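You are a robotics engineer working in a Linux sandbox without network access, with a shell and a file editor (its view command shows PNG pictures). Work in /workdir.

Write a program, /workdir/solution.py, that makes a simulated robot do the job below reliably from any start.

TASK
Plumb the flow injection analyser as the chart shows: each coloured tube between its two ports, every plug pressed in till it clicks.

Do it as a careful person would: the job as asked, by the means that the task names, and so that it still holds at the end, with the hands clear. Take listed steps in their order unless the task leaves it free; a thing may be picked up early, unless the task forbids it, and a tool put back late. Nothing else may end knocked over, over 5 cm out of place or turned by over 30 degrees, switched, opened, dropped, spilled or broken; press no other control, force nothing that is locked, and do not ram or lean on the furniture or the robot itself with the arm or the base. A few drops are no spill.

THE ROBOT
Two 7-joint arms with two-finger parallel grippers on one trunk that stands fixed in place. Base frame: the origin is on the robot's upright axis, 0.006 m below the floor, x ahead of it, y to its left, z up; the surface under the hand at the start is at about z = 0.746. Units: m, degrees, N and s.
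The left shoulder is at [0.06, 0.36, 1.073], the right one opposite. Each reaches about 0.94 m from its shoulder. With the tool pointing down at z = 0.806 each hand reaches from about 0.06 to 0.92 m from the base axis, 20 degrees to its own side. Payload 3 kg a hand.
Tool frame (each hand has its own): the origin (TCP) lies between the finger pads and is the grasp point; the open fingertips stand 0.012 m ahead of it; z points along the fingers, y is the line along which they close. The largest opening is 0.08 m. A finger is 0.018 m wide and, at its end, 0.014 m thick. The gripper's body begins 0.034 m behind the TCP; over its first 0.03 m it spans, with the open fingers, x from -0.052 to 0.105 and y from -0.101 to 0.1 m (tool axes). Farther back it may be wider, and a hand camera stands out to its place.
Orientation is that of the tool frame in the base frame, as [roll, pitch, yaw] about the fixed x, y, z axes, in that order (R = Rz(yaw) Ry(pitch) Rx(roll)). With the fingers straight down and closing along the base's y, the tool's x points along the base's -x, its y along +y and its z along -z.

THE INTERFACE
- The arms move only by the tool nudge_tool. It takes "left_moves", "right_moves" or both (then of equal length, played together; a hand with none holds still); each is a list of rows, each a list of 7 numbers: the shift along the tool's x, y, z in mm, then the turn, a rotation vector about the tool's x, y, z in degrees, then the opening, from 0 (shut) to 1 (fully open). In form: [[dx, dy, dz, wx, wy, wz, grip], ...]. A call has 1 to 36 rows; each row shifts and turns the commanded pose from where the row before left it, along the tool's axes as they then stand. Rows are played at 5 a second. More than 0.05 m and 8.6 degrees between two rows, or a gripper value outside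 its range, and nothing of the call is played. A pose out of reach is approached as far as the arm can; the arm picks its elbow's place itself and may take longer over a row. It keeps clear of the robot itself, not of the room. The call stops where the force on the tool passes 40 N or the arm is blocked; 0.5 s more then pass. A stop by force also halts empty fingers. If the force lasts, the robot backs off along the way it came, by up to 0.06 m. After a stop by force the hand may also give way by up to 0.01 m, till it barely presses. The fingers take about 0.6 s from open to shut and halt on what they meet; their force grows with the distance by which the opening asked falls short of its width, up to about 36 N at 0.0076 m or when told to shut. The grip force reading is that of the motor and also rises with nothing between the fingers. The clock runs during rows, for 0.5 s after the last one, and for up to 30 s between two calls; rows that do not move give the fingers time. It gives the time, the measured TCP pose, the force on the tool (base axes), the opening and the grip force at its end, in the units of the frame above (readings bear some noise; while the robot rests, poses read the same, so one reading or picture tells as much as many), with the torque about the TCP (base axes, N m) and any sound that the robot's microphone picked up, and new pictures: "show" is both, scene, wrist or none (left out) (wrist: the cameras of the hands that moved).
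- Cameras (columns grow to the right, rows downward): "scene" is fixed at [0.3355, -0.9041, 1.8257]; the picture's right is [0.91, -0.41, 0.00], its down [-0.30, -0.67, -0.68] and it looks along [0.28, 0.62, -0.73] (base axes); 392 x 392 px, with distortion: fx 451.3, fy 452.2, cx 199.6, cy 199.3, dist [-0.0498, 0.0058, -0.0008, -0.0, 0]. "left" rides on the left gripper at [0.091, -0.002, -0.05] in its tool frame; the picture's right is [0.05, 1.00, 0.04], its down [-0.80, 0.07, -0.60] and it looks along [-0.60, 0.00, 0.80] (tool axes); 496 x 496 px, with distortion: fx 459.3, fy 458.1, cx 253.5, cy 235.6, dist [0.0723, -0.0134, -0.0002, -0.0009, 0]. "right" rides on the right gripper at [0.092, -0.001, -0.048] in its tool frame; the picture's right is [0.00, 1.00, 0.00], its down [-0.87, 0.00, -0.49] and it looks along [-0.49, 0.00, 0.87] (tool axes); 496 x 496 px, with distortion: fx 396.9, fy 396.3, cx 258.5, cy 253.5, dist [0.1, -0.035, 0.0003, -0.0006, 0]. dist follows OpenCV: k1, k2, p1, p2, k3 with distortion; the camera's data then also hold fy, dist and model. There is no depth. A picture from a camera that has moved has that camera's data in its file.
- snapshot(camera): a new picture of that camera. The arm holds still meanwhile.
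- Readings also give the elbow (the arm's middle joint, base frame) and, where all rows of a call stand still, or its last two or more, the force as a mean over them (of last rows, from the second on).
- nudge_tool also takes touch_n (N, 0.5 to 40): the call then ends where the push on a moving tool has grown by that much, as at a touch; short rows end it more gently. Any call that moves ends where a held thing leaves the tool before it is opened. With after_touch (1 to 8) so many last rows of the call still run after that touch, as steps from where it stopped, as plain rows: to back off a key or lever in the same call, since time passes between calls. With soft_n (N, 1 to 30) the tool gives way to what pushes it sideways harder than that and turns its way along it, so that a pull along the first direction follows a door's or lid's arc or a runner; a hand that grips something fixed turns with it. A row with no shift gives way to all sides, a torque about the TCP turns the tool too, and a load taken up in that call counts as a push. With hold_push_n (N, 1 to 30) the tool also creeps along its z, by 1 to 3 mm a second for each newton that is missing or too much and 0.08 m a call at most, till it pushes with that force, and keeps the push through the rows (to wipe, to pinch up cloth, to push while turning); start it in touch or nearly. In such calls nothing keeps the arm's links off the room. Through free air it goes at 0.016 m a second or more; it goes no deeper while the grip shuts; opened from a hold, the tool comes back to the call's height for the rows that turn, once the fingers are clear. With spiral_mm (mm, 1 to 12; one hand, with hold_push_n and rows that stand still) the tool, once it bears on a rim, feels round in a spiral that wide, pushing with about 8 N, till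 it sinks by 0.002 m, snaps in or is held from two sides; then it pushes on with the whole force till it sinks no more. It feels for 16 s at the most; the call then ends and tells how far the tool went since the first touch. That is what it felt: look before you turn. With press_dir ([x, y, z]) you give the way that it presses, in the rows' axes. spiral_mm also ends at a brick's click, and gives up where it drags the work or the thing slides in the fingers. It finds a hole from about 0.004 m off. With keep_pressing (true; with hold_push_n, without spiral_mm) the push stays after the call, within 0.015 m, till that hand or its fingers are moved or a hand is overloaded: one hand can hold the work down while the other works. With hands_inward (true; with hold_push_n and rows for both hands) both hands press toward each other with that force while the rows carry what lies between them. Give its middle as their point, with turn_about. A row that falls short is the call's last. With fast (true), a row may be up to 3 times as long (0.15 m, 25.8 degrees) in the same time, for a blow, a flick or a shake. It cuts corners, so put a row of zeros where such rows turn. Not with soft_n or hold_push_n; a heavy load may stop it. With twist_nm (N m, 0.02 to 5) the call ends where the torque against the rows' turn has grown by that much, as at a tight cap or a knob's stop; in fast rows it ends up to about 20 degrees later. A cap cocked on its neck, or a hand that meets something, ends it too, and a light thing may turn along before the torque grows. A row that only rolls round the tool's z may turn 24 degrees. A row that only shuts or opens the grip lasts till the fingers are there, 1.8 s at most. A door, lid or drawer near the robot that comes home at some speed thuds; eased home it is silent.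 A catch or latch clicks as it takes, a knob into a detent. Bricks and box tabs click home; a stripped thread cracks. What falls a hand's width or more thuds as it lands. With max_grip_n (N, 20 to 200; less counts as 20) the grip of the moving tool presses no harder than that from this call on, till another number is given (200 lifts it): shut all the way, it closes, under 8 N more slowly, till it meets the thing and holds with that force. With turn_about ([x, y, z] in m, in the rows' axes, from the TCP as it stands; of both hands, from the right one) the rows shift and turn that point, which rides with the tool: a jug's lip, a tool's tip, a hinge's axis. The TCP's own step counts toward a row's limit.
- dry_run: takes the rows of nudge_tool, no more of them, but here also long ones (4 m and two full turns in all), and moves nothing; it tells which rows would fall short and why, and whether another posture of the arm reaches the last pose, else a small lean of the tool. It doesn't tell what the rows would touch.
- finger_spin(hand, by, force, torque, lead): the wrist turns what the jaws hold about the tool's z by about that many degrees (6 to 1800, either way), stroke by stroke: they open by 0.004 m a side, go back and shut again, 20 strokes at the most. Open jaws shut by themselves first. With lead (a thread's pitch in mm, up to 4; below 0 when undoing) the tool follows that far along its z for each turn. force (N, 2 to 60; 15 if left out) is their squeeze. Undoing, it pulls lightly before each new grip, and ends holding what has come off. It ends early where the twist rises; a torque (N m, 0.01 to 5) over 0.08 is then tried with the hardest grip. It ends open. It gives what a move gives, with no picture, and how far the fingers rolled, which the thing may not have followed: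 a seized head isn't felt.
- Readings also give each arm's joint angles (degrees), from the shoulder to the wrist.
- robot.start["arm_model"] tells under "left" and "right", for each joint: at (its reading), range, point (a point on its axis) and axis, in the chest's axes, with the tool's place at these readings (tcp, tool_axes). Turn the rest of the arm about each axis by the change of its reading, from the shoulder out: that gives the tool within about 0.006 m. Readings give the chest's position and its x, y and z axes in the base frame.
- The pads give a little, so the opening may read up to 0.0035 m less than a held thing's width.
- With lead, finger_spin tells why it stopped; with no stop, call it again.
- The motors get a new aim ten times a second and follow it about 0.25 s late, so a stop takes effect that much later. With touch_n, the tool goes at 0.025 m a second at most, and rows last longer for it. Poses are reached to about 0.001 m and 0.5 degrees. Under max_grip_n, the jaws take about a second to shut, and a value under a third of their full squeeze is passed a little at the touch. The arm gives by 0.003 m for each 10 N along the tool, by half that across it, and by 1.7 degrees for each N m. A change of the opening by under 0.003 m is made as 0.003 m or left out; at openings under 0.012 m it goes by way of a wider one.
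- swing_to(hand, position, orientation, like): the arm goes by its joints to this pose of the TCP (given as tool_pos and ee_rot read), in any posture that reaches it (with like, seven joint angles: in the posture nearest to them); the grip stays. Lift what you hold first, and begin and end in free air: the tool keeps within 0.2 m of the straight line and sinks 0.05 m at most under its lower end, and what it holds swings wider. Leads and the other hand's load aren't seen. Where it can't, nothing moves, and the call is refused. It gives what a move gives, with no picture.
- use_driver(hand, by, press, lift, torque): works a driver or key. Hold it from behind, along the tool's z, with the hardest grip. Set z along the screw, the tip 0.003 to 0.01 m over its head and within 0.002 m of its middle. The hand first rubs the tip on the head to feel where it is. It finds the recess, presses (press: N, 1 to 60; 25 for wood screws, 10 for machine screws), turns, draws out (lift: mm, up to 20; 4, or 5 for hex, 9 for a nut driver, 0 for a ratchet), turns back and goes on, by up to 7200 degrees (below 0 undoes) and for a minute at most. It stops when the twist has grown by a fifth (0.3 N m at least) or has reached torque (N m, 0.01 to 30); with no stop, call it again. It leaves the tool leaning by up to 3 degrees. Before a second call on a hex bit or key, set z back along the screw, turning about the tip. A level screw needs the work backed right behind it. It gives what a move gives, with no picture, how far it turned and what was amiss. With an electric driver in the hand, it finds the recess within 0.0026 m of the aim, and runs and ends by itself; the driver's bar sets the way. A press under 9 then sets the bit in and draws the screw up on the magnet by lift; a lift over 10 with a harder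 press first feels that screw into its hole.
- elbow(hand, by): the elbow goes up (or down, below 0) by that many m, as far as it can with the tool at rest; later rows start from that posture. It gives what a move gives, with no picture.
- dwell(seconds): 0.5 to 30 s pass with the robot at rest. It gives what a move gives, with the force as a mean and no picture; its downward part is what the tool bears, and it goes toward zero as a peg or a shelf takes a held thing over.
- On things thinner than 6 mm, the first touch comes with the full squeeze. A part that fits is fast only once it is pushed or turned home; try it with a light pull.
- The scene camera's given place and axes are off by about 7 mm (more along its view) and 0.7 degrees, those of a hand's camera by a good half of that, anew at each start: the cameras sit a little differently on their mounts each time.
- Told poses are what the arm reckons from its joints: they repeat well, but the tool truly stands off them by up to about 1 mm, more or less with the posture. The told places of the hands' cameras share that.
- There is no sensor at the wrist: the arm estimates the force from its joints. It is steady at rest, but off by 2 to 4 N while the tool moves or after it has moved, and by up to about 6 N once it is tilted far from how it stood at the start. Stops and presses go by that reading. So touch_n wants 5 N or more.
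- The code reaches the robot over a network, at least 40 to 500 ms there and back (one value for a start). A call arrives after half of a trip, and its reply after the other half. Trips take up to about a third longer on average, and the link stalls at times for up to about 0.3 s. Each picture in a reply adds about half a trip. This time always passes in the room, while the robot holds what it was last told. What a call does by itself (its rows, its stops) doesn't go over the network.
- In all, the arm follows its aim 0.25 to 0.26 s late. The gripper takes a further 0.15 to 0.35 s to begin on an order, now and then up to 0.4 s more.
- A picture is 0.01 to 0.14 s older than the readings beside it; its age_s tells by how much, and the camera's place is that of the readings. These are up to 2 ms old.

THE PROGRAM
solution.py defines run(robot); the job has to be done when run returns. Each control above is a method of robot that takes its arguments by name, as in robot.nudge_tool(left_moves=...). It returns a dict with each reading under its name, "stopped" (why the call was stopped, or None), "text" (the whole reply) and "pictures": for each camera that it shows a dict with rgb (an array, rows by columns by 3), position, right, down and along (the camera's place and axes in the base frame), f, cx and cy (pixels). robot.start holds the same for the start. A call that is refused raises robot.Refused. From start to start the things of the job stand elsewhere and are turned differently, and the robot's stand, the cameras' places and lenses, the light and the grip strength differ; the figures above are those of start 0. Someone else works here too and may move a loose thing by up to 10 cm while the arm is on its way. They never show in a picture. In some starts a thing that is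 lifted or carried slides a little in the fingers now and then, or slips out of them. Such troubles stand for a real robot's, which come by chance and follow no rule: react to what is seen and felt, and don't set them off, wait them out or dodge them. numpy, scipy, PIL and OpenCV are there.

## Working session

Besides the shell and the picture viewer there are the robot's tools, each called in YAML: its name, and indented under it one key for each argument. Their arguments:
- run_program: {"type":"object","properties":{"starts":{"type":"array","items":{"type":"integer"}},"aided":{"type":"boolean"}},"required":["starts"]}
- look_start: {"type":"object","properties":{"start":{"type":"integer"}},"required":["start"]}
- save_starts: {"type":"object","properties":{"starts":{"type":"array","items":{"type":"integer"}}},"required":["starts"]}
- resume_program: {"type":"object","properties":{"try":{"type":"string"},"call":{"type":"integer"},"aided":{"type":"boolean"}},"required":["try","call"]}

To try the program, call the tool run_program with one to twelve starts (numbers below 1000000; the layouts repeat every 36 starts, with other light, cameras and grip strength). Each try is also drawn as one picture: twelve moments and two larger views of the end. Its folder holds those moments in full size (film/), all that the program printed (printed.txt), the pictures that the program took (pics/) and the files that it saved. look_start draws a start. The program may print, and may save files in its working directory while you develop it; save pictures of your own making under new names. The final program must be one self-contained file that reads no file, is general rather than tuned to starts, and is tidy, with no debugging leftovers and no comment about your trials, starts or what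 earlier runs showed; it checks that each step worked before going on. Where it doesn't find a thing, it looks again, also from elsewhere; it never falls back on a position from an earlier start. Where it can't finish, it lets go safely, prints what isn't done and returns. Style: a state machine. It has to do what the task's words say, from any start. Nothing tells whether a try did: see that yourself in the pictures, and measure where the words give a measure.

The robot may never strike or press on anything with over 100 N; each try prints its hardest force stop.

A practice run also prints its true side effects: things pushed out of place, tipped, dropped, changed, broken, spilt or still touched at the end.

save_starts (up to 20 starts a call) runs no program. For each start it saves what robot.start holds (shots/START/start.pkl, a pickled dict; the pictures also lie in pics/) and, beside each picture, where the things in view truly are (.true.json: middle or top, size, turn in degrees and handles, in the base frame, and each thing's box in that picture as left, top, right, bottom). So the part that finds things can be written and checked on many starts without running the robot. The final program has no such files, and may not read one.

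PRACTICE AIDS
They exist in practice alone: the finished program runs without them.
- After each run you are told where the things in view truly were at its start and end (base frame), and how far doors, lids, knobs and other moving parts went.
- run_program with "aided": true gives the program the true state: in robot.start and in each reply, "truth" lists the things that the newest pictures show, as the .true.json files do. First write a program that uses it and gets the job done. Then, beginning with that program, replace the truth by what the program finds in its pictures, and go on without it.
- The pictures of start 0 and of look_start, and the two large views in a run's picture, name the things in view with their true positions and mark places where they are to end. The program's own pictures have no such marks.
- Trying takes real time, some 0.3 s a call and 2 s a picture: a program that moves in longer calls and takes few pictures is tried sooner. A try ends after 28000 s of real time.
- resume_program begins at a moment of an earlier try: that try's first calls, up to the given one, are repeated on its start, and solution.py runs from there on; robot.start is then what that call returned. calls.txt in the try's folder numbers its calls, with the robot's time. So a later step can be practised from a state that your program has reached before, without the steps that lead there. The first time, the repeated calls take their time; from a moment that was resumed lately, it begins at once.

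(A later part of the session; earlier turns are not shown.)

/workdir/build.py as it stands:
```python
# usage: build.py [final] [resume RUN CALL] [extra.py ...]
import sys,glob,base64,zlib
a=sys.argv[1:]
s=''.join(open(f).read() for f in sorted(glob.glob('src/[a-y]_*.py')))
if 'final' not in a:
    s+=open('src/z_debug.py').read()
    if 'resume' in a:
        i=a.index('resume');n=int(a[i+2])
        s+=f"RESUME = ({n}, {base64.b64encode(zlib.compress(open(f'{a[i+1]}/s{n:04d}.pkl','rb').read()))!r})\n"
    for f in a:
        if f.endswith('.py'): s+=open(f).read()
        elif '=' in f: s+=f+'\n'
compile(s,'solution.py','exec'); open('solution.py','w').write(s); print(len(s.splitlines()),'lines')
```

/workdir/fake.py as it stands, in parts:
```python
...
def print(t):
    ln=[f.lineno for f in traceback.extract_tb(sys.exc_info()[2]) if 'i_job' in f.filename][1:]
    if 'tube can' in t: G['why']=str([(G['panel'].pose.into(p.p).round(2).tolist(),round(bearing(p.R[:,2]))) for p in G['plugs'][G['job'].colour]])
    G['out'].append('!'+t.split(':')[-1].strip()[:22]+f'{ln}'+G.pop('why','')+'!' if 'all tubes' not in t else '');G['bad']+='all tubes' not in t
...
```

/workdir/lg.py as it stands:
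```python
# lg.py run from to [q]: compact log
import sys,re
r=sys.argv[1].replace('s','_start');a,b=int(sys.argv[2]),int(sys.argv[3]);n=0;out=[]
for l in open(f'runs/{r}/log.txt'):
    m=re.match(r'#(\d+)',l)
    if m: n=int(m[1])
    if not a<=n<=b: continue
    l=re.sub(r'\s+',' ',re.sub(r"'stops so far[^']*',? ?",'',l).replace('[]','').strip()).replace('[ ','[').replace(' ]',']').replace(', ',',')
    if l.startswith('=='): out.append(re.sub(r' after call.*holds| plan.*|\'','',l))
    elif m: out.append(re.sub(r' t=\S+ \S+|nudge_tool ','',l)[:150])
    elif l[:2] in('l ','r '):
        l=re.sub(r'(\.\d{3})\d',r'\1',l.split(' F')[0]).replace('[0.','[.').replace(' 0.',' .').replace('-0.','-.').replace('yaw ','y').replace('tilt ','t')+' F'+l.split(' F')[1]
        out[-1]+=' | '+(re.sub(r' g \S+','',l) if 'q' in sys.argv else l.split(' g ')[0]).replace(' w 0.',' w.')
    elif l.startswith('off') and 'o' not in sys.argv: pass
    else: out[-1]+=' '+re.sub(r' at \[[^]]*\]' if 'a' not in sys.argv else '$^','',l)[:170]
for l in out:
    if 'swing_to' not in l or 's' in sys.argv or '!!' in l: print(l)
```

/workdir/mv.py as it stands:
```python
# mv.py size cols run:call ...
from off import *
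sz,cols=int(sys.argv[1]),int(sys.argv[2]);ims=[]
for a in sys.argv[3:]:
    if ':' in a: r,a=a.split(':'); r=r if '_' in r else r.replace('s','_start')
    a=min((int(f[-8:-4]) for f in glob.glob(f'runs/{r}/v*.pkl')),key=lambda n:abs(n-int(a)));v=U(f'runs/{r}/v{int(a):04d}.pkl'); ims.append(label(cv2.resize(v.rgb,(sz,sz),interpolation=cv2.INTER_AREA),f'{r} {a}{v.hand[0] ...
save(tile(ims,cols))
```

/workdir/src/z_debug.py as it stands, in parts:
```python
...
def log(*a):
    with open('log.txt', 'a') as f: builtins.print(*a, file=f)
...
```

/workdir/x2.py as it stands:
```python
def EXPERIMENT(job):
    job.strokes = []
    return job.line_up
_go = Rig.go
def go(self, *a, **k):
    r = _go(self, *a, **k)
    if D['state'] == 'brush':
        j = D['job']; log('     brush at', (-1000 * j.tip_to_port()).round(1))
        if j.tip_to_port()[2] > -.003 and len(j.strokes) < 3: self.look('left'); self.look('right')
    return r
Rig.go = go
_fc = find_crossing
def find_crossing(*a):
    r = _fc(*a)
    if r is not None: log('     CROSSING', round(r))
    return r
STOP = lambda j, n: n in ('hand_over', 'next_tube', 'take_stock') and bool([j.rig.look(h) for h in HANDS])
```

View /workdir/v/a.png

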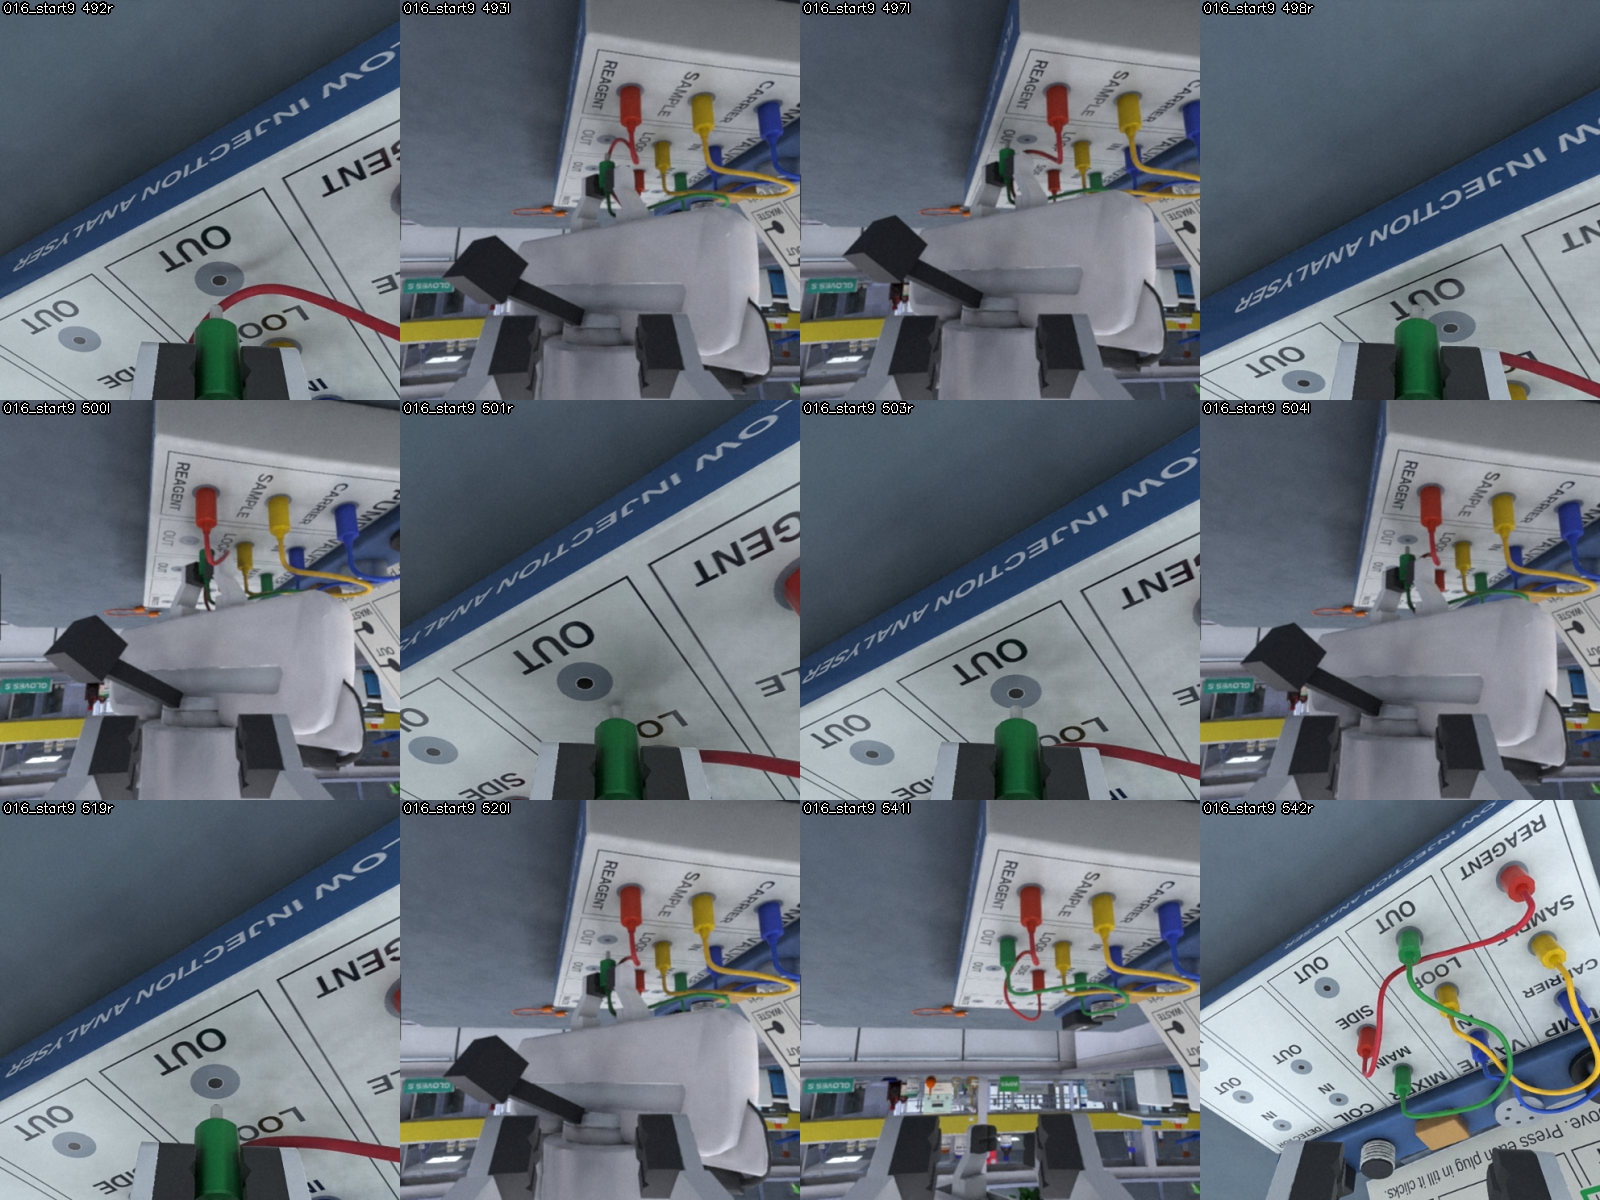

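```bash
cd /workdir && python build.py resume runs/015_start13 797 x2.py; cat > t_press3.py <<'E'
import re,sys,glob
for d in sorted(glob.glob('runs/'+sys.argv[1]),key=lambda s:int(s.split('start')[1])):
    L=open(d+'/log.txt').read().split('\n== ')
    for b in L:
        h=b.split('\n')[0]
        if ' press ' not in h or 'snap' in b: continue
        col=h.split()[0][:3]; n=int(h.split('call ')[1].split()[0])
        seq=[]
        for c in b.split('\n#')[1:-1]:
            F=eval(re.findall(r' F(\[[^\]]*\])',c)[0]); tp=[float(x) for x in re.findall(r'to port \[([^\]]*)\]',c)[0].split()]
            seq.append((tp,F[2]))
        print(d[14:],col,n,' '.join(f"{a[2]:.1f}/{f:.0f}" for a,f in seq),seq[-1][0][:2])
E
python t_press3.py '015*'
```

```text
2149 lines
5 pur 696 0.3/1 0.8/3 0.8/4 0.8/10 1.1/12 [0.21, 0.18]
6 bla 927 0.1/-1 0.4/1 0.4/5 0.4/8 0.4/14 [-0.16, -0.26]
7 yel 225 -0.1/-0 0.5/1 0.7/2 0.7/8 0.8/11 [0.24, -0.41]
11 gre 493 0.1/2 0.5/3 1.4/4 1.8/5 2.3/8 3.0/10 3.8/14 4.5/19 4.8/20 6.8/22 7.3/27 7.3/30 7.5/33 [-0.81, 0.12]
11 gre 517 -0.1/0 0.2/1 0.3/2 0.2/9 0.3/11 0.3/18 [-0.35, -0.14]
11 gre 534 1.8/0 3.2/0 3.2/3 3.2/7 3.3/13 3.9/16 4.6/19 6.3/20 6.7/23 6.9/29 7.2/32 [-0.19, -0.14]
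11 bla 905 -0.5/2 -0.1/3 0.1/5 0.2/9 0.9/13 [0.18, 1.0]
11 bla 921 -2.4/6 -2.4/11 -2.4/15 [0.03, 0.12]
11 bla 935 -4.6/0 -0.4/0 -0.4/3 -0.4/9 -0.4/12 -0.4/18 [-0.61, -1.16]
12 bla 816 0.3/0 0.4/2 0.4/4 0.4/7 0.4/12 [-0.37, -0.18]
13 bla 805 0.1/2 0.3/3 1.0/6 2.2/8 2.5/11 3.3/14 4.1/17 4.5/20 6.0/20 6.8/24 7.0/28 7.1/31 [-0.21, 0.43]
13 bla 828 -2.8/9 0.2/8 0.2/9 0.2/14 [0.66, -0.01]
13 bla 843 1.9/5 5.0/11 5.0/12 5.0/16 5.4/20 5.7/22 6.4/25 7.4/27 9.2/29 11.1/29 11.1/32 [-1.26, -2.73]
13 bla 865 2.2/7 4.4/2 4.4/4 4.4/10 4.4/12 4.6/14 5.1/19 5.6/21 7.7/22 7.9/25 8.0/29 8.1/32 [-0.62, 0.49]
16 bla 1415 -1.2/2 -1.2/3 -1.2/7 -1.2/12 [-0.5, -0.12]
16 bla 1430 -1.1/-0 -1.1/2 -1.1/6 -1.1/12 -1.1/15 [-0.2, 0.01]
16 bla 1446 -4.0/-2 1.1/8 1.1/9 1.1/12 2.1/17 2.5/20 4.3/22 6.0/23 7.4/25 7.5/30 7.7/35 [2.15, -0.5]
```

resume_program:
  try: "015_start13"
  call: 797
  aided: true

```text
start 13: the program ran to its end; ended at 1340 s after 36 calls; force stops 0; side effects: fi black b is still touched; picture: runs/017_start13/film.png
truly, at the start (base frame, m): blue tube middle [0.741, -0.323, 0.749]; blue luer plug middle [0.807, -0.291, 0.753], turned -84.0 degrees; blue luer plug middle [0.812, -0.339, 0.753], turned -84.0 degrees; yellow tube middle [0.528, -0.282, 0.749]; yellow luer plug middle [0.6, -0.285, 0.753], turned -112.0 degrees; yellow luer plug middle [0.582, -0.329, 0.753], turned -112.0 degrees; red tube middle [0.675, 0.249, 0.749]; red luer plug middle [0.748, 0.249, 0.753], turned -109.0 degrees; red luer plug middle [0.732, 0.204, 0.753], turned -110.0 degrees; green tube middle [0.589, 0.182, 0.749]; green luer plug middle [0.65, 0.22, 0.753], turned -77.0 degrees; green luer plug middle [0.662, 0.176, 0.753], turned -76.0 degrees; orange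 tube middle [0.656, -0.339, 0.749]; orange luer plug middle [0.726, -0.32, 0.753], turned -94.0 degrees; orange luer plug middle [0.722, -0.368, 0.753], turned -94.0 degrees; purple tube middle [0.77, 0.327, 0.749]
truly, at the end (base frame, m): blue tube middle [0.817, 0.064, 0.829]; blue luer plug middle [0.782, 0.028, 0.801], turned -142.0 degrees; blue luer plug middle [0.784, 0.097, 0.801], turned 37.0 degrees; yellow tube middle [0.769, 0.061, 0.838]; yellow luer plug middle [0.733, 0.029, 0.801], turned 165.0 degrees; yellow luer plug middle [0.735, 0.098, 0.802], turned 38.0 degrees; red tube middle [0.733, 0.036, 0.835]; red luer plug middle [0.732, -0.04, 0.801], turned 148.0 degrees; red luer plug middle [0.686, 0.099, 0.801], turned 3.0 degrees; green tube middle [0.736, 0.004, 0.848]; green luer plug middle [0.684, 0.03, 0.801], turned 149.0 degrees; green luer plug middle [0.781, -0.041, 0.802], turned -153.0 degrees; orange tube middle [0.748, -0.055, 0.841]; orange luer plug middle [0.779, -0.11, 0.801], turned 157.0 degrees; orange luer plug middle [0.682, -0.039, 0.801], turned 20.0 degrees; purple tube middle [0.736, -0.145, 0.814]
```

```bash
cd /workdir; ls runs | tail -3; python lg.py 017s13 0 9999 | cut -c1-230; python mv.py 400 4 017s13:0 $(ls runs/017_start13/v*.pkl | tail -n +2 | sed 's/.*v0*\([0-9]*\).pkl/\1/')
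```

```text
015_start9
016_start9
017_start13
== black line_up {right: (rear,[-0.0,-0.0,-10.0],-90),left: (front,[4.9,0.0,14.5],12)}
#798 look right
#799 look left anchor False [0. 0. 0.] anchor True [-0.03 -1.01 0.] fit0 locate v[798,799] 0.71 [0.75 0.68] d=[0.3 0.5 -0.9] lean=[0.9 -0.4] tilt 1.0 CROSSING 78
== black brush {right: (rear,[-0.2,-0.6,-9.1],-89),left: (front,[4.9,0.0,14.5],12)}
#800 5 | l [.690 -.068 .913] y-74 t47.8 F[0.8,-2.3,-1.7] w.0125 | r [.729 -.176 .871] y75 t.5 F[-0.1,-0.1,-1.0] w.0125 brush
#801 3 | l [.686 -.084 .913] y-74 t47.8 F[0.7,-2.7,0.2] w.0125 | r [.724 -.193 .871] y75 t1.2 F[-0.2,-0.8,0.3] w.0125 brush
#802 7 | l [.686 -.084 .913] y-74 t47.8 F[0.6,-2.5,0.1] w.0125 | r [.725 -.192 .822] y75 t1.0 F[1.5,-0.6,2.6] w.0125 brush
#803 look left
#804 look right
#805 6 | l [.696 -.038 .913] y-74 t47.9 F[0.1,-3.4,0.4] w.0125 | r [.734 -.148 .822] y75 t1.0 F[1.0,-1.9,0.8] w.0125 brush
#806 look left
#807 look right
#808 4 | l [.690 -.068 .913] y-74 t47.8 F[-0.2,-2.1,-1.5] w.0125 | r [.728 -.177 .826] y75 t1.2 F[0.3,0.3,-0.4] w.0125 brush
== black line_up {right: (rear,[-0.2,-0.6,-9.1],-89),left: (front,[4.9,0.0,14.5],12)}
#809 look right
#810 look left TRACK moved [0.2 1.6 0.] 0.0 TRACK moved [-0.4 -2.2 0.] 0.0 anchor True [0. 0. 0.] anchor True [-0.36 -2.16 0.] fit1 locate v[809,810] 0.73 [0.72 0.74] d=[-0. -0.5 0.5] lean=[-0.4 0.4] tilt 0.8
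#811 1 to port [-0.16 -0.72 -5.27] | r [.728 -.176 .827] y75 t.1 F[0.0,-0.8,0.2] w.0125
#812 1 to port [0.14 0.78 -4.57] | r [.727 -.178 .826] y75 t.1 F[0.4,0.2,0.2] w.0125
#813 1 to port [0.44 0.58 -3.37] | r [.727 -.178 .825] y75 t.1 F[0.2,-0.2,1.0] w.0125
#814 1 to port [-0.16 -0.62 -2.57] | r [.728 -.176 .824] y75 t.1 F[-0.4,-0.8,0.0] w.0125
#815 1 to port [-0.76 0.18 -1.57] | r [.728 -.177 .823] y75 t.1 F[-0.2,-1.0,-0.3] w.0125
#816 1 to port [-0.06 -0.02 -0.97] | r [.728 -.177 .822] y75 t.1 F[0.4,0.0,1.5] w.0125
== black press {right: (rear,[-0.2,-0.0,-9.6],-90),left: (front,[4.9,0.0,14.5],12)} mouth [0.728 -0.1776 0.8217]
#817 1 to port [0.04 0.08 0.13] | r [.728 -.177 .821] y75 t.1 F[-0.2,0.4,1.0] w.0125
#818 1 to port [-0.06 0.08 0.53] | r [.728 -.177 .821] y75 t.1 F[0.5,0.1,2.3] w.0125
#819 1 to port [-0.26 -0.02 1.33] | r [.728 -.177 .820] y75 t.1 F[0.0,0.2,4.0] w.0125
#820 1 to port [-0.36 -0.02 1.63] | r [.728 -.177 .820] y75 t.1 F[-0.3,0.0,4.8] w.0125
#821 2 to port [-0.28 -0.05 2.13] | r [.728 -.177 .819] y75 t.3 F[0.0,0.0,7.7] w.0125
#822 2 to port [-0.04 -0.08 3.03] | r [.727 -.177 .818] y75 t.4 F[2.5,0.9,11.6] w.0125
#823 2 to port [-0.09 -0.07 3.53] | r [.727 -.177 .818] y75 t.5 F[0.8,0.3,13.2] w.0125
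#824 2 to port [-0.3 -0.29 4.13] | r [.728 -.177 .817] y75 t.7 F[2.0,0.5,14.8] w.0125
#825 2 to port [-0.2 -0.29 4.93] | r [.727 -.177 .816] y75 t.7 F[-0.2,-0.2,18.4] w.0125
#826 2 ['heard: snap'] to port [-0.35 -0.2 7.73] | r [.728 -.177 .814] y75 t.6 F[0.3,0.0,17.9] w.0125
#827 4 to port [-0.26 -0.12 8.13] | r [.728 -.177 .813] y75 t.1 F[0.6,0.2,0.0] w.0125
== black release {right: (rear,[-0.2,-0.0,-9.6],-90),left: (front,[4.9,0.0,14.5],12)}
#828 1 | r [.728 -.177 .814] y75 t.1 F[-0.7,-0.7,0.5] w.0205
#829 3 | r [.728 -.177 .838] y75 t.1 F[-0.2,-0.4,-1.0] w.0205
#830 1 | r [.728 -.176 .838] y75 t.1 F[-0.2,-0.5,-1.0] w.0395
#831 10 | r [.727 -.178 .948] y75 t.1 F[-0.5,-1.8,-0.1] w.0395
== black hand_over {left: (front,[4.9,0.0,14.5],12)}
#832 look left
#833 look right END 2193.0330917835236
```

View /workdir/v/a.png

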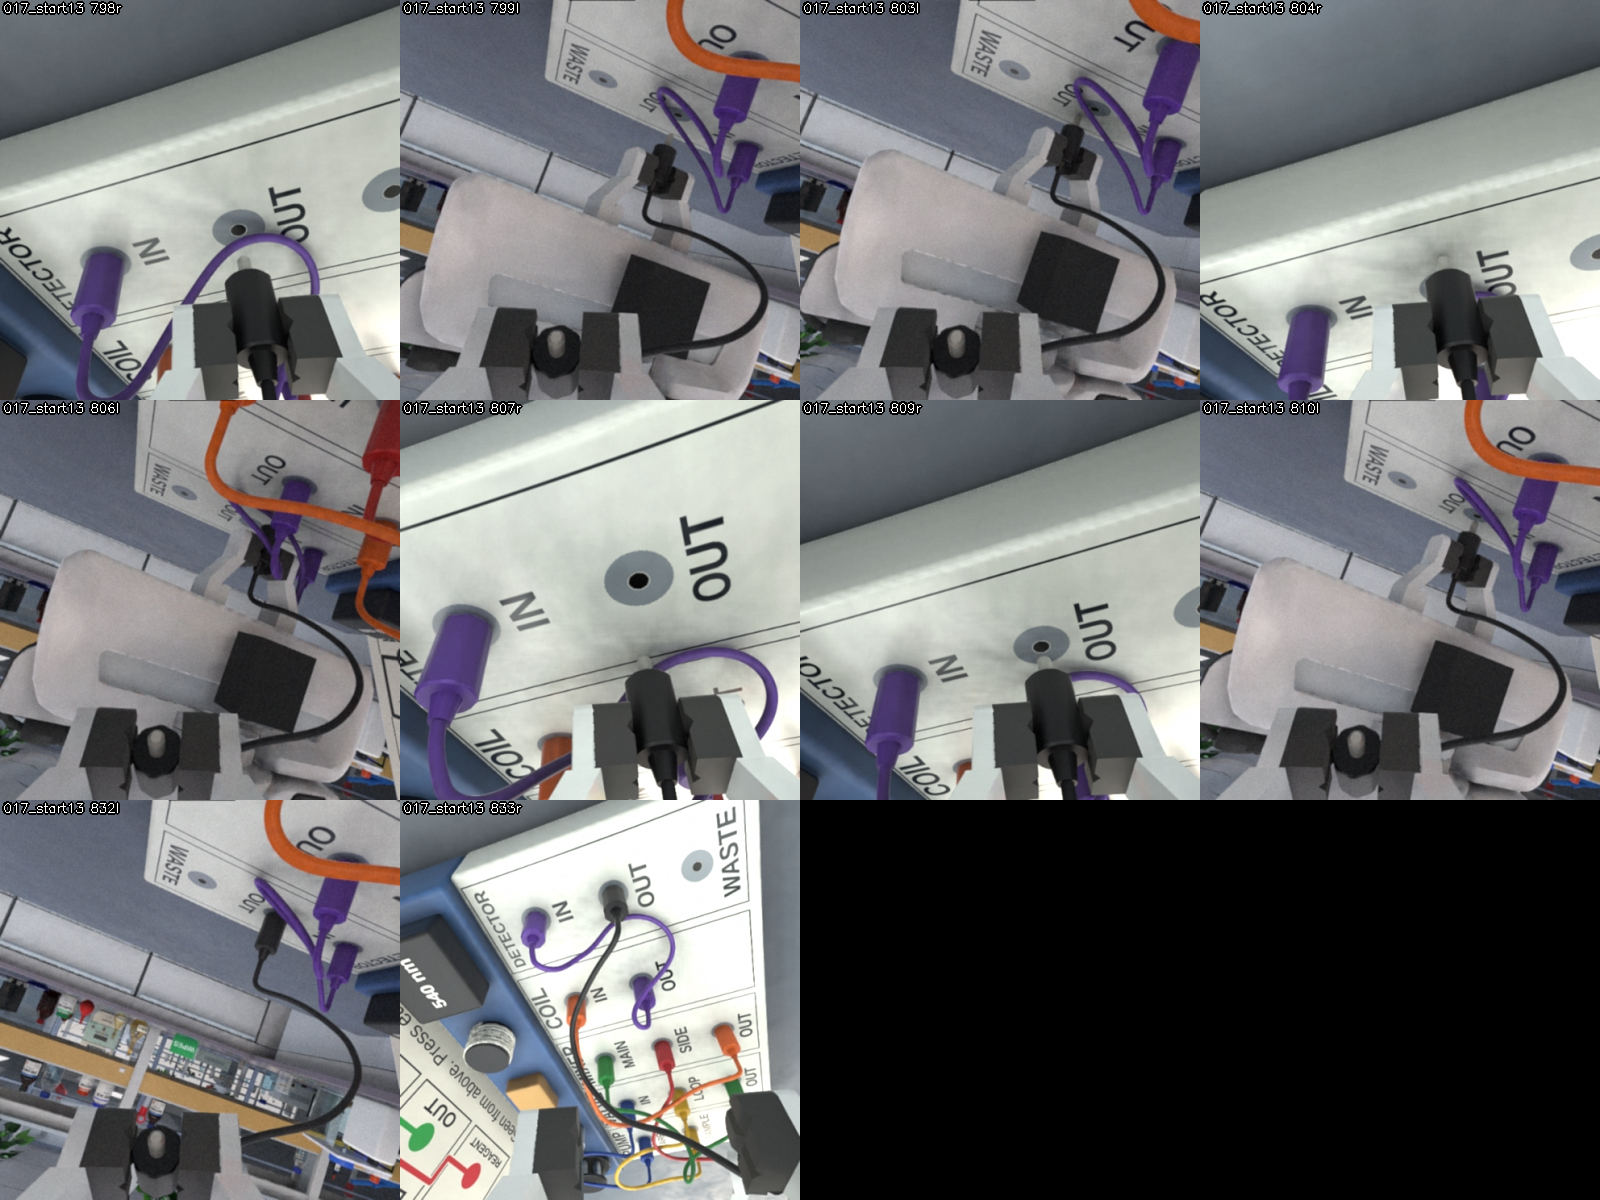

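```bash
cd /workdir && cat mf.py t_reg.py t_grip.py; for s in 4 5 6 7 8 9 10 11 12 13 14 16; do awk -v s=$s '/^== /{st=$2" "$3} / locate /{ if (st ~ /black/ && st !~ /pick/) print s, st, $0}' runs/015_start$s/log.txt | sed 's/  */ /g; s/ at \[.*\] tilt/ tilt/'; done | cut -c1-150
```

```text
# mf.py size cols run:fit ...
from off import *
sz,cols=int(sys.argv[1]),int(sys.argv[2]);ims=[];zoom=float(os.environ.get('Z',1))
for a in sys.argv[3:]:
    if ':' in a: r,a=a.split(':'); run='runs/'+r.replace('s','_start');F=U(run+'/fits.pkl');st=state_of(run)
    x=F[int(a)]
    for w,sc in zip(witnesses(run,x,st),x['fit'].scores):
        p=x['fit'].plug;ims.append(label(draw(w,p,sz,zoom*max(12,0.026*w.view.focal[0]/norm(p.p-w.view.eye.p)),[x['guess']]*('G' in os.environ)),f"{r}:{a} {x['state']} v{w.view.n}{w.view.hand[0]} {sc:.2f}"))
save(tile(ims,cols))
# refit locate/lying records and compare with the recorded fits
exec(open('off.py').read())
import collections
o=collections.defaultdict(list)
for run in sorted(r for a in sys.argv[1:] for r in glob.glob('runs/'+a.replace('s','_start'))):
    F=U(run+'/fits.pkl');S=sorted(int(f[-8:-4]) for f in glob.glob(run+'/s[0-9]*.pkl'))
    for i,x in enumerate(F):
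        if x['kind'] not in('locate','lying'): continue
        st=U(f"{run}/s{max(s for s in S if s<x['views'][0][0]):04d}.pkl")[0];ws=witnesses(run,x,st)
        if x['kind']=='locate': r=locate(ws,x['guess'],x['spread'],x['slack'])
        else: r=min(find_lying(ws[0],st['panel'],[],[]),key=lambda f:norm(f.plug.p-x['fit'].plug.p),default=None)
        n=run[5:].replace('_start','s')+f':{i}'
        if r is None: print(n,'none');continue
        d=1000*norm(r.plug.backed(-.019).p-x['fit'].plug.backed(-.019).p);a=angle_between(r.plug.R[:,2],x['fit'].plug.R[:,2]);k=x['state']+x['kind'][:2]+str(len(ws))
        o[k].append((d,a,r.score-x['fit'].score))
        if d>(.5 if x['state']=='line_up' else 4) or a>8:
            tr=[t for t in ws[0].view.truth or [] if t['name'].startswith(x['colour']+' l')]
            print(n,k,round(d,1),round(a),[(round(1000*min(norm(t['centre']-f.plug.backed(-.0015).p) for t in tr),1),round(f.score,2)) for f in(x['fit'],r) if tr])
for k,v in o.items(): print(k,len(v),np.percentile(v,[50,90,100],axis=0).T.round(2).tolist())
exec(open('off.py').read())
import collections
o=collections.defaultdict(list)
for run in sorted(glob.glob('runs/'+sys.argv[1])):
    F=U(run+'/fits.pkl');S=[(int(l.split()[5]),l.split()[2],l) for l in open(run+'/log.txt') if l.startswith('==')]
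    for i,x in enumerate(F):
        if x['kind']!='locate' or x['state'] not in('hand_over','line_up') or (x['state']=='hand_over' and len(x['views'])>1): continue
        n=x['views'][0][0];k=max(j for j,s in enumerate(S) if s[0]<n);prev=S[k-1][1]
        if prev=='change_hands': prev+='_'+re.findall(r"\('(\w+)', \[",S[k-1][2])[0]
        v=U(f'{run}/v{n:04d}.pkl');g=x['fit'].plug.inverse().then(tool_of(v.state,OTHER[v.hand] if x['state']=='hand_over' else v.hand))
        if x['state']=='hand_over': o[prev].append((1000*g.p[2],1000*g.p[0],slant_of(g)))
        else: o['L_'+prev].append((1000*g.p[2],1000*g.p[0],np.degrees(g.R[2,0])))
for k,v in o.items():
    v=np.array(v);print(k,len(v),*[f"{n} {np.percentile(v[:,j],[0,10,50,90,100]).round().astype(int).tolist()}" for j,n in enumerate(('along','depth','slant'))])
4 black hand_over fit73 locate v[721] 0.79 [0.82] d=[-2.9 -0.4 4. ] lean=[ 3.2 -0.4] tilt 61.1 
4 black hand_over fit74 locate v[724, 721] 0.74 [0.79 0.75] d=[ 2.2 -0.8 -5.3] lean=[-3.1 1.3] tilt 57.7 
4 black line_up fit77 locate v[751, 752] 0.78 [0.84 0.72] d=[-0.1 -0.6 -0.1] lean=[-0.1 -0. ] tilt 0.1 
4 black hand_over fit78 locate v[776] 0.63 [0.69] d=[-3.7 -0.4 7.6] lean=[ 4.4 -0.4] tilt 62.4 
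4 black hand_over fit79 locate v[779, 776] 0.64 [0.85 0.43] d=[ 5.5 -0.5 -9.8] lean=[-8.3 1.3] tilt 54.0 
4 black line_up fit80 locate v[793, 794] 0.56 [0.79 0.27] d=[-1.5 -0.4 2.1] lean=[ 3.2 -0.4] tilt 3.2 
5 black hand_over fit74 locate v[741] 0.87 [0.88] d=[-0.2 0.3 0.1] lean=[1.7 0.1] tilt 59.7 
5 black hand_over fit75 locate v[744, 741] 0.91 [0.97 0.87] d=[-0.2 0.1 0.5] lean=[-0.5 0.3] tilt 59.0 
5 black line_up fit78 locate v[770, 771] 0.73 [0.76 0.71] d=[-0.1 -0. 0.4] lean=[0.3 0.2] tilt 0.6 
5 black hand_over fit79 locate v[792] 0.70 [0.72] d=[-0.4 0.7 2.6] lean=[-1.7 0.9] tilt 56.1 
5 black hand_over fit80 locate v[795, 792] 0.78 [0.89 0.68] d=[ 0.9 -0.6 -1.7] lean=[-0.3 0. ] tilt 55.8 
5 black line_up fit81 locate v[805, 806] 0.72 [0.76 0.68] d=[0.3 0.2 1.6] lean=[ 0.5 -0.4] tilt 1.0 
6 black hand_over fit78 locate v[849] 0.84 [0.84] d=[-1.3 -0. 0.7] lean=[ 2.7 -0.5] tilt 60.6 
6 black hand_over fit79 locate v[852, 849] 0.90 [0.96 0.84] d=[ 0.6 -0.2 -1.2] lean=[-2.8 0.6] tilt 57.8 
6 black line_up fit82 locate v[881, 882] 0.65 [0.81 0.51] d=[-0.6 0.1 0.2] lean=[0.6 0.2] tilt 0.4 
6 black hand_over fit83 locate v[904] 0.60 [0.62] d=[-1. -0.6 3.3] lean=[ 1.6 -2.3] tilt 60.4 
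6 black hand_over fit84 locate v[907, 904] 0.72 [0.88 0.58] d=[ 1.2 0.3 -2.3] lean=[-3.6 2.4] tilt 56.3 
6 black line_up fit85 locate v[920, 921] 0.55 [0.61 0.53] d=[ 0.4 -1. 0. ] lean=[8. 0.7] tilt 8.1 
6 black line_up fit86 locate v[936, 937] 0.58 [0.63 0.54] d=[ 1.3 0. -0.7] lean=[-6.4 0.6] tilt 6.4 
7 black hand_over fit70 locate v[707] 0.57 [0.6] d=[-2.2 0.4 4.8] lean=[ 3.3 -0.7] tilt 61.1 
7 black hand_over fit71 locate v[710, 707] 0.70 [0.9 0.55] d=[ 1.5 -0.3 -4.3] lean=[-7.3 3.3] tilt 53.1 
7 black line_up fit74 locate v[740, 741] 0.59 [0.72 0.47] d=[-0.1 -0.4 -0.6] lean=[ 5. -0.8] tilt 5.0 
7 black hand_over fit75 locate v[764] 0.74 [0.76] d=[3.5 0.1 2.2] lean=[ 4.2 -0.9] tilt 62.3 
7 black hand_over fit76 locate v[767, 764] 0.70 [0.7 0.76] d=[ 1.1 -0.6 -2.1] lean=[-1.8 -3.7] tilt 62.1 
7 black line_up fit77 locate v[778, 779] 0.43 [0.66 0.15] d=[-2.8 -1.3 0.8] lean=[-11.6 0.8] tilt 11.6 
8 black hand_over fit73 locate v[717] 0.73 [0.77] d=[-1.2 0. 5.7] lean=[ 2.7 -0.8] tilt 60.9 
8 black hand_over fit74 locate v[720, 717] 0.71 [0.75 0.71] d=[ 1.3 -0.4 -3.5] lean=[-0.5 0. ] tilt 60.4 
8 black line_up fit77 locate v[746, 747] 0.67 [0.85 0.52] d=[ 1.7 -0.8 0.3] lean=[-3.5 1.1] tilt 3.5 
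8 black hand_over fit78 locate v[769] 0.59 [0.64] d=[3.1 0.1 1.7] lean=[17.8 1.1] tilt 75.2 
8 black hand_over fit79 locate v[776] 0.54 [0.58] d=[-0.4 -0.9 0.4] lean=[-2.8 -6.9] tilt 57.8 
8 black hand_over fit80 locate v[779, 776] 0.63 [0.68 0.59] d=[ 0.4 -0.4 -1.7] lean=[-2.9 -0.1] tilt 55.2 
8 black line_up fit81 locate v[789, 790] 0.46 [0.56 0.43] d=[-2.4 -1.4 2. ] lean=[-13.7 0.5] tilt 13.5 
9 black hand_over fit78 locate v[742] 0.58 [0.6] d=[-1.3 1.2 3. ] lean=[2.3 0.1] tilt 60.1 
9 black hand_over fit79 locate v[745, 742] 0.59 [0.73 0.5 ] d=[ 0.9 -1.2 -3.3] lean=[-2.8 0.5] tilt 57.3 
9 black line_up fit82 locate v[771, 772] 0.70 [0.73 0.68] d=[ 1.1 -0.1 -0. ] lean=[-0. 0.1] tilt 0.2 
9 black line_up fit85 locate v[828, 829] 0.73 [0.72 0.75] d=[-1.7 0.1 -1.4] lean=[-2.6 0.1] tilt 2.5 
9 black hand_over fit86 locate v[851] 0.69 [0.73] d=[ 3.6 0.7 -1.3] lean=[20.3 6.6] tilt 76.1 
9 black hand_over fit87 locate v[856] 0.58 [0.61] d=[-0.3 -3.3 5.1] lean=[8.3 2.1] tilt 75.1 
9 black hand_over fit88 locate v[859, 856] 0.55 [0.62 0.52] d=[ 1. 0. -3.] lean=[-10. -1.1] tilt 66.0 
9 black line_up fit89 locate v[871, 872] 0.49 [0.62 0.54] d=[-6.4 -1.3 2.2] lean=[-15.7 -1.8] tilt 16.2 
10 black hand_over fit75 locate v[728] 0.81 [0.83] d=[-1.1 0.7 3.7] lean=[ 2.9 -2.4] tilt 61.4 
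10 black hand_over fit76 locate v[731, 728] 0.77 [0.9 0.69] d=[ 2.5 -0.3 -4.4] lean=[-8.7 1.8] tilt 52.5 
10 black line_up fit79 locate v[756, 757] 0.73 [0.79 0.72] d=[-1.5 1. 1.3] lean=[5.4 1.7] tilt 5.9 
10 black hand_over fit80 locate v[781] 0.70 [0.74] d=[1.6 0.9 2. ] lean=[13.4 2.5] tilt 71.2 
10 black hand_over fit81 locate v[788] 0.55 [0.59] d=[ 0.2 1. -1. ] lean=[-7. 4.7] tilt 40.0 
10 black hand_over fit82 locate v[791, 788] 0.61 [0.64 0.58] d=[ 0.5 -0.4 -0.2] lean=[ 0.8 -0.4] tilt 40.8 
10 black line_up fit83 locate v[802, 803] 0.50 [0.67 0.3 ] d=[-0.8 0.5 1.1] lean=[-5.6 -2.6] tilt 6.2 
11 black hand_over fit84 locate v[862] 0.63 [0.66] d=[-1.1 0.5 3.1] lean=[ 1.4 -1.7] tilt 59.5 
11 black hand_over fit85 locate v[865, 862] 0.73 [0.83 0.63] d=[ 0.9 -0.5 -2. ] lean=[-1.5 -0.2] tilt 58.2 
11 black line_up fit88 locate v[898, 899] 0.61 [0.76 0.45] d=[ 1.1 0.1 -1.7] lean=[-0.9 0.9] tilt 2
11 black line_up fit89 locate v[914, 915] 0.51 [0.72 0.26] d=[ 2.2 -0.3 -1.8] lean=[-0.3 0.3] tilt 57
11 black line_up fit90 locate v[928, 929] 0.56 [0.73 0.32] d=[ 2.3 0.1 -2.1] lean=[-0.8 -0.5] tilt 57
11 black line_up fit91 locate v[945, 946] 0.52 [0.73 0.32] d=[-3.6 0. 3.8] lean=[15.6 0.3] tilt 57
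11 black hand_over fit92 locate v[969] 0.70 [0.75] d=[-6.6 0.7 15.1] lean=[ 4.7 -2.1] tilt 62.5 
11 black hand_over fit93 locate v[972, 969] 0.73 [0.96 0.57] d=[ 7.8 -1.1 -12.8] lean=[-6.3 -0.4] tilt 56.2 
11 black line_up fit94 locate v[984, 985] 0.78 [0.84 0.7 ] d=[-0.3 0.1 -0.1] lean=[1.3 1.5] tilt 2
12 black hand_over fit81 locate v[781] 0.56 [0.56] d=[-1.2 -0.1 2.8] lean=[ 1.6 -1.3] tilt 59.5 
12 black hand_over fit82 locate v[784, 781] 0.63 [0.75 0.53] d=[ 0.7 -0.2 -1.7] lean=[-3. 1.6] tilt 56.2 
12 black line_up fit85 locate v[809, 810] 0.73 [0.74 0.73] d=[1.4 0.2 0.3] lean=[8.3 0.1] tilt 58
12 black line_up fit86 locate v[825, 826] 0.81 [0.81 0.82] d=[ 0.3 0.2 -0.1] lean=[-7.2 0.5] tilt 7.2 
12 black hand_over fit87 locate v[848] 0.50 [0.52] d=[2.8 0. 1.3] lean=[13.7 0.7] tilt 70.6 
12 black hand_over fit88 locate v[855] 0.50 [0.52] d=[1.3 0.2 1.2] lean=[11.1 1.3] tilt 58.4 
12 black hand_over fit89 locate v[858, 855] 0.59 [0.63 0.55] d=[-0.5 -0.3 -2.2] lean=[-14.8 -2.3] tilt 44.9 
12 black line_up fit90 locate v[871, 872] 0.59 [0.74 0.43] d=[-1.4 0.4 2.2] lean=[-9.5 -0.6] tilt 9.5 
13 black hand_over fit79 locate v[770] 0.58 [0.61] d=[-1.2 0.4 4.3] lean=[ 3.1 -1.6] tilt 61.2 
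13 black hand_over fit80 locate v[773, 770] 0.59 [0.72 0.5 ] d=[ 1.9 -0.6 -4.1] lean=[-3.1 3. ] tilt 57.3 
13 black line_up fit83 locate v[798, 799] 0.74 [0.8 0.67] d=[ 0.3 0.1 -0.7] lean=[ 0.5 -0.4] tilt 0.7 
13 black line_up fit84 locate v[821, 822] 0.78 [0.81 0.76] d=[ 0.3 -0.4 0.2] lean=[-1.2 -1.2] tilt 1.7 
13 black line_up fit85 locate v[836, 837] 0.77 [0.81 0.75] d=[-0.3 0.5 0.4] lean=[0.1 1.2] tilt 1.2 
13 black line_up fit86 locate v[858, 859] 0.64 [0.73 0.58] d=[ 1.2 -0.2 -4.7] lean=[ 5.6 -0.3] tilt 5.6 
13 black line_up fit87 locate v[887, 888] 0.67 [0.76 0.54] d=[ 0.2 0.1 -1.5] lean=[0.3 0.6] tilt 0.7 
13 black hand_over fit88 locate v[915] 0.59 [0.65] d=[ 4.5 -0.9 -1.4] lean=[35.7 -6.1] tilt 97.0 
13 black hand_over fit89 locate v[922] 0.41 [0.43] d=[-0.2 -0.6 0. ] lean=[-4.8 -3.9] tilt 57.3 
13 black hand_over fit90 locate v[925, 922] 0.47 [0.67 0.34] d=[-3.1 0.9 -0.6] lean=[-20.2 4.4] tilt 36.4 
13 black hand_over fit91 locate v[931] 0.63 [0.64] d=[ 0.7 -0.7 0.1] lean=[5.3 0.4] tilt 62.5 
13 black hand_over fit92 locate v[934, 931] 0.65 [0.67 0.65] d=[ 0.5 -0.3 -1. ] lean=[-1.4 -2.3] tilt 62.7 
13 black line_up fit93 locate v[944, 945] 0.41 [0.6 0.25] d=[-2.7 0.2 0.8] lean=[-19.3 -2. ] tilt 19.8 
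14 black hand_over fit73 locate v[773] 0.68 [0.69] d=[-2.9 -0.1 2.1] lean=[-4. 1.7] tilt 53.8 
14 black hand_over fit74 locate v[776, 773] 0.77 [0.87 0.67] d=[ 1. -0.3 -2.9] lean=[-1.3 0.3] tilt 52.5 
14 black line_up fit77 locate v[808, 809] 0.80 [0.85 0.76] d=[-0.3 0.1 -0.3] lean=[-0.5 0.2] tilt 0.8 
14 black hand_over fit78 locate v[832] 0.72 [0.73] d=[ 0.1 0.2 -0.4] lean=[3. 0.1] tilt 60.8 
14 black hand_over fit79 locate v[835, 832] 0.62 [0.78 0.48] d=[-1.2 -0.3 -0.6] lean=[-10.5 -0.2] tilt 50.9 
14 black line_up fit80 locate v[847, 848] 0.45 [0.62 0.02] d=[ 0.5 0.1 -0.3] lean=[3.1 2.2] tilt 3.8 
16 black hand_over fit84 locate v[908] 0.77 [0.78] d=[-1.8 0.7 3.4] lean=[ 1.1 -1.8] tilt 60.1 
16 black hand_over fit85 locate v[911, 908] 0.74 [0.88 0.67] d=[ 1. -0.6 -2.6] lean=[-6.8 4.1] tilt 52.2 
16 black line_up fit88 locate v[940, 941] 0.69 [0.7 0.46] d=[ 1.8 0.5 -0.7] lean=[47.8 -2.9] tilt 56.6 
16 black hand_over fit89 locate v[951] 0.60 [0.61] d=[-0.7 0.5 3.5] lean=[ 2.3 -0.9] tilt 60.1 
16 black hand_over fit90 locate v[954, 951] 0.62 [0.68 0.57] d=[ 1. -0.4 -2.4] lean=[-2.6 -0.2] tilt 57.6 
16 black line_up fit93 locate v[977, 978] 0.69 [0.68 0.7 ] d=[ 0.5 -0.3 0. ] lean=[-0.5 1.1] tilt 1.2 
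16 black hand_over fit94 locate v[1006] 0.69 [0.71] d=[-1.3 1.1 3.6] lean=[1.8 1.2] tilt 59.7 
16 black hand_over fit95 locate v[1009, 1006] 0.71 [0.76 0.69] d=[ 1.6 -0.2 -3.2] lean=[-2.4 1.6] tilt 56.9 
16 black line_up fit98 locate v[1044, 1045] 0.86 [0.86 0.88] d=[0.3 0.6 0.1] lean=[ 1. -0.4] tilt 1.2 
16 black hand_over fit99 locate v[1074] 0.62 [0.64] d=[-0.3 0.9 1.9] lean=[1.2 2.6] tilt 58.0 
16 black hand_over fit100 locate v[1077, 1074] 0.65 [0.67 0.63] d=[ 0. -0.3 -0.4] lean=[-0.4 0.4] tilt 57.5 
16 black line_up fit103 locate v[1107, 1108] 0.83 [0.78 0.89] d=[ 1.4 -0.2 -0.3] lean=[ 0.4 -0.5] tilt 0.6 
16 black hand_over fit104 locate v[1131] 0.65 [0.7] d=[ 2.6 -0.3 0.1] lean=[20.4 -3.9] tilt 78.8 
16 black hand_over fit105 locate v[1136] 0.59 [0.6] d=[ 2.1 -0. -0.7] lean=[ 7.3 -1.5] tilt 65.7 
16 black hand_over fit106 locate v[1139, 1136] 0.51 [0.43 0.6 ] d=[ 0.8 -0.5 -1. ] lean=[ 1.6 -0.8] tilt 67.2 
16 black line_up fit107 locate v[1149, 1150] 0.35 [ 0.74 -0.27] d=[ -2.6 0.6 -13. ] lean=[33.1 3.6] tilt 35.5 
16 black hand_over fit111 locate v[1203] 0.57 [0.58] d=[-0.7 0.6 2.3] lean=[3.7 1.6] tilt 61.1 
16 black hand_over fit112 locate v[1206, 1203] 0.58 [0.68 0.52] d=[ 1.5 -0.3 -3. ] lean=[-0.1 1.1] tilt 60.7 
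16 black line_up fit115 locate v[1238, 1239] 0.79 [0.81 0.78] d=[ 1.6 0.1 -0.9] lean=[1.1 0.3] tilt 1.4 
16 black hand_over fit116 locate v[1262] 0.69 [0.72] d=[ 1.4 -0. 1.3] lean=[18.3 -3.3] tilt 76.6 
16 black line_up fit119 locate v[1299, 1300] 0.65 [0.73 0.6 ] d=[-0.7 0.5 -2.5] lean=[-0.1 0.4] tilt 0.4 
16 black hand_over fit120 locate v[1324] 0.30 [0.32] d=[-1.5 0.9 5.3] lean=[-37.3 -3.9] tilt 20.1 
16 black hand_over fit121 locate v[1329] 0.42 [0.46] d=[-2.9 -0. 11. ] lean=[-35.1 -5.8] tilt 12.1 
16 black line_up fit124 locate v[1368, 1369] 0.66 [0.7 0.63] d=[-0.2 -0. -1. ] lean=[-3.4 -0.1] tilt 3.4 
16 black hand_over fit125 locate v[1392] 0.39 [0.42] d=[-1. 0.2 3.3] lean=[2. 2.4] tilt 70.8 
16 black hand_over fit126 locate v[1395, 1392] 0.49 [0.62 0.38] d=[ 0.6 0.5 -2.6] lean=[-1.1 0.5] tilt 69.9 
16 black line_up fit127 locate v[1408, 1409] 0.49 [0.71 0.09] d=[ 1.1 -0.9 -1.4] lean=[-2.3 -0.9] tilt 2.4 
16 black line_up fit128 locate v[1423, 1424] 0.49 [0.64 0.26] d=[-0.5 0. -0.1] lean=[10.7 0.2] tilt 10.7 
16 black line_up fit129 locate v[1439, 1440] 0.45 [ 0.69 -0.2 ] d=[ 4.2 0.2 -2. ] lean=[-11.6 -1. ] tilt 11.6 
16 black line_up fit130 locate v[1461, 1462] 0.64 [0.65 0. ] d=[-4.3 0.4 -1.9] lean=[2.8 1. ] tilt 3.2 
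```

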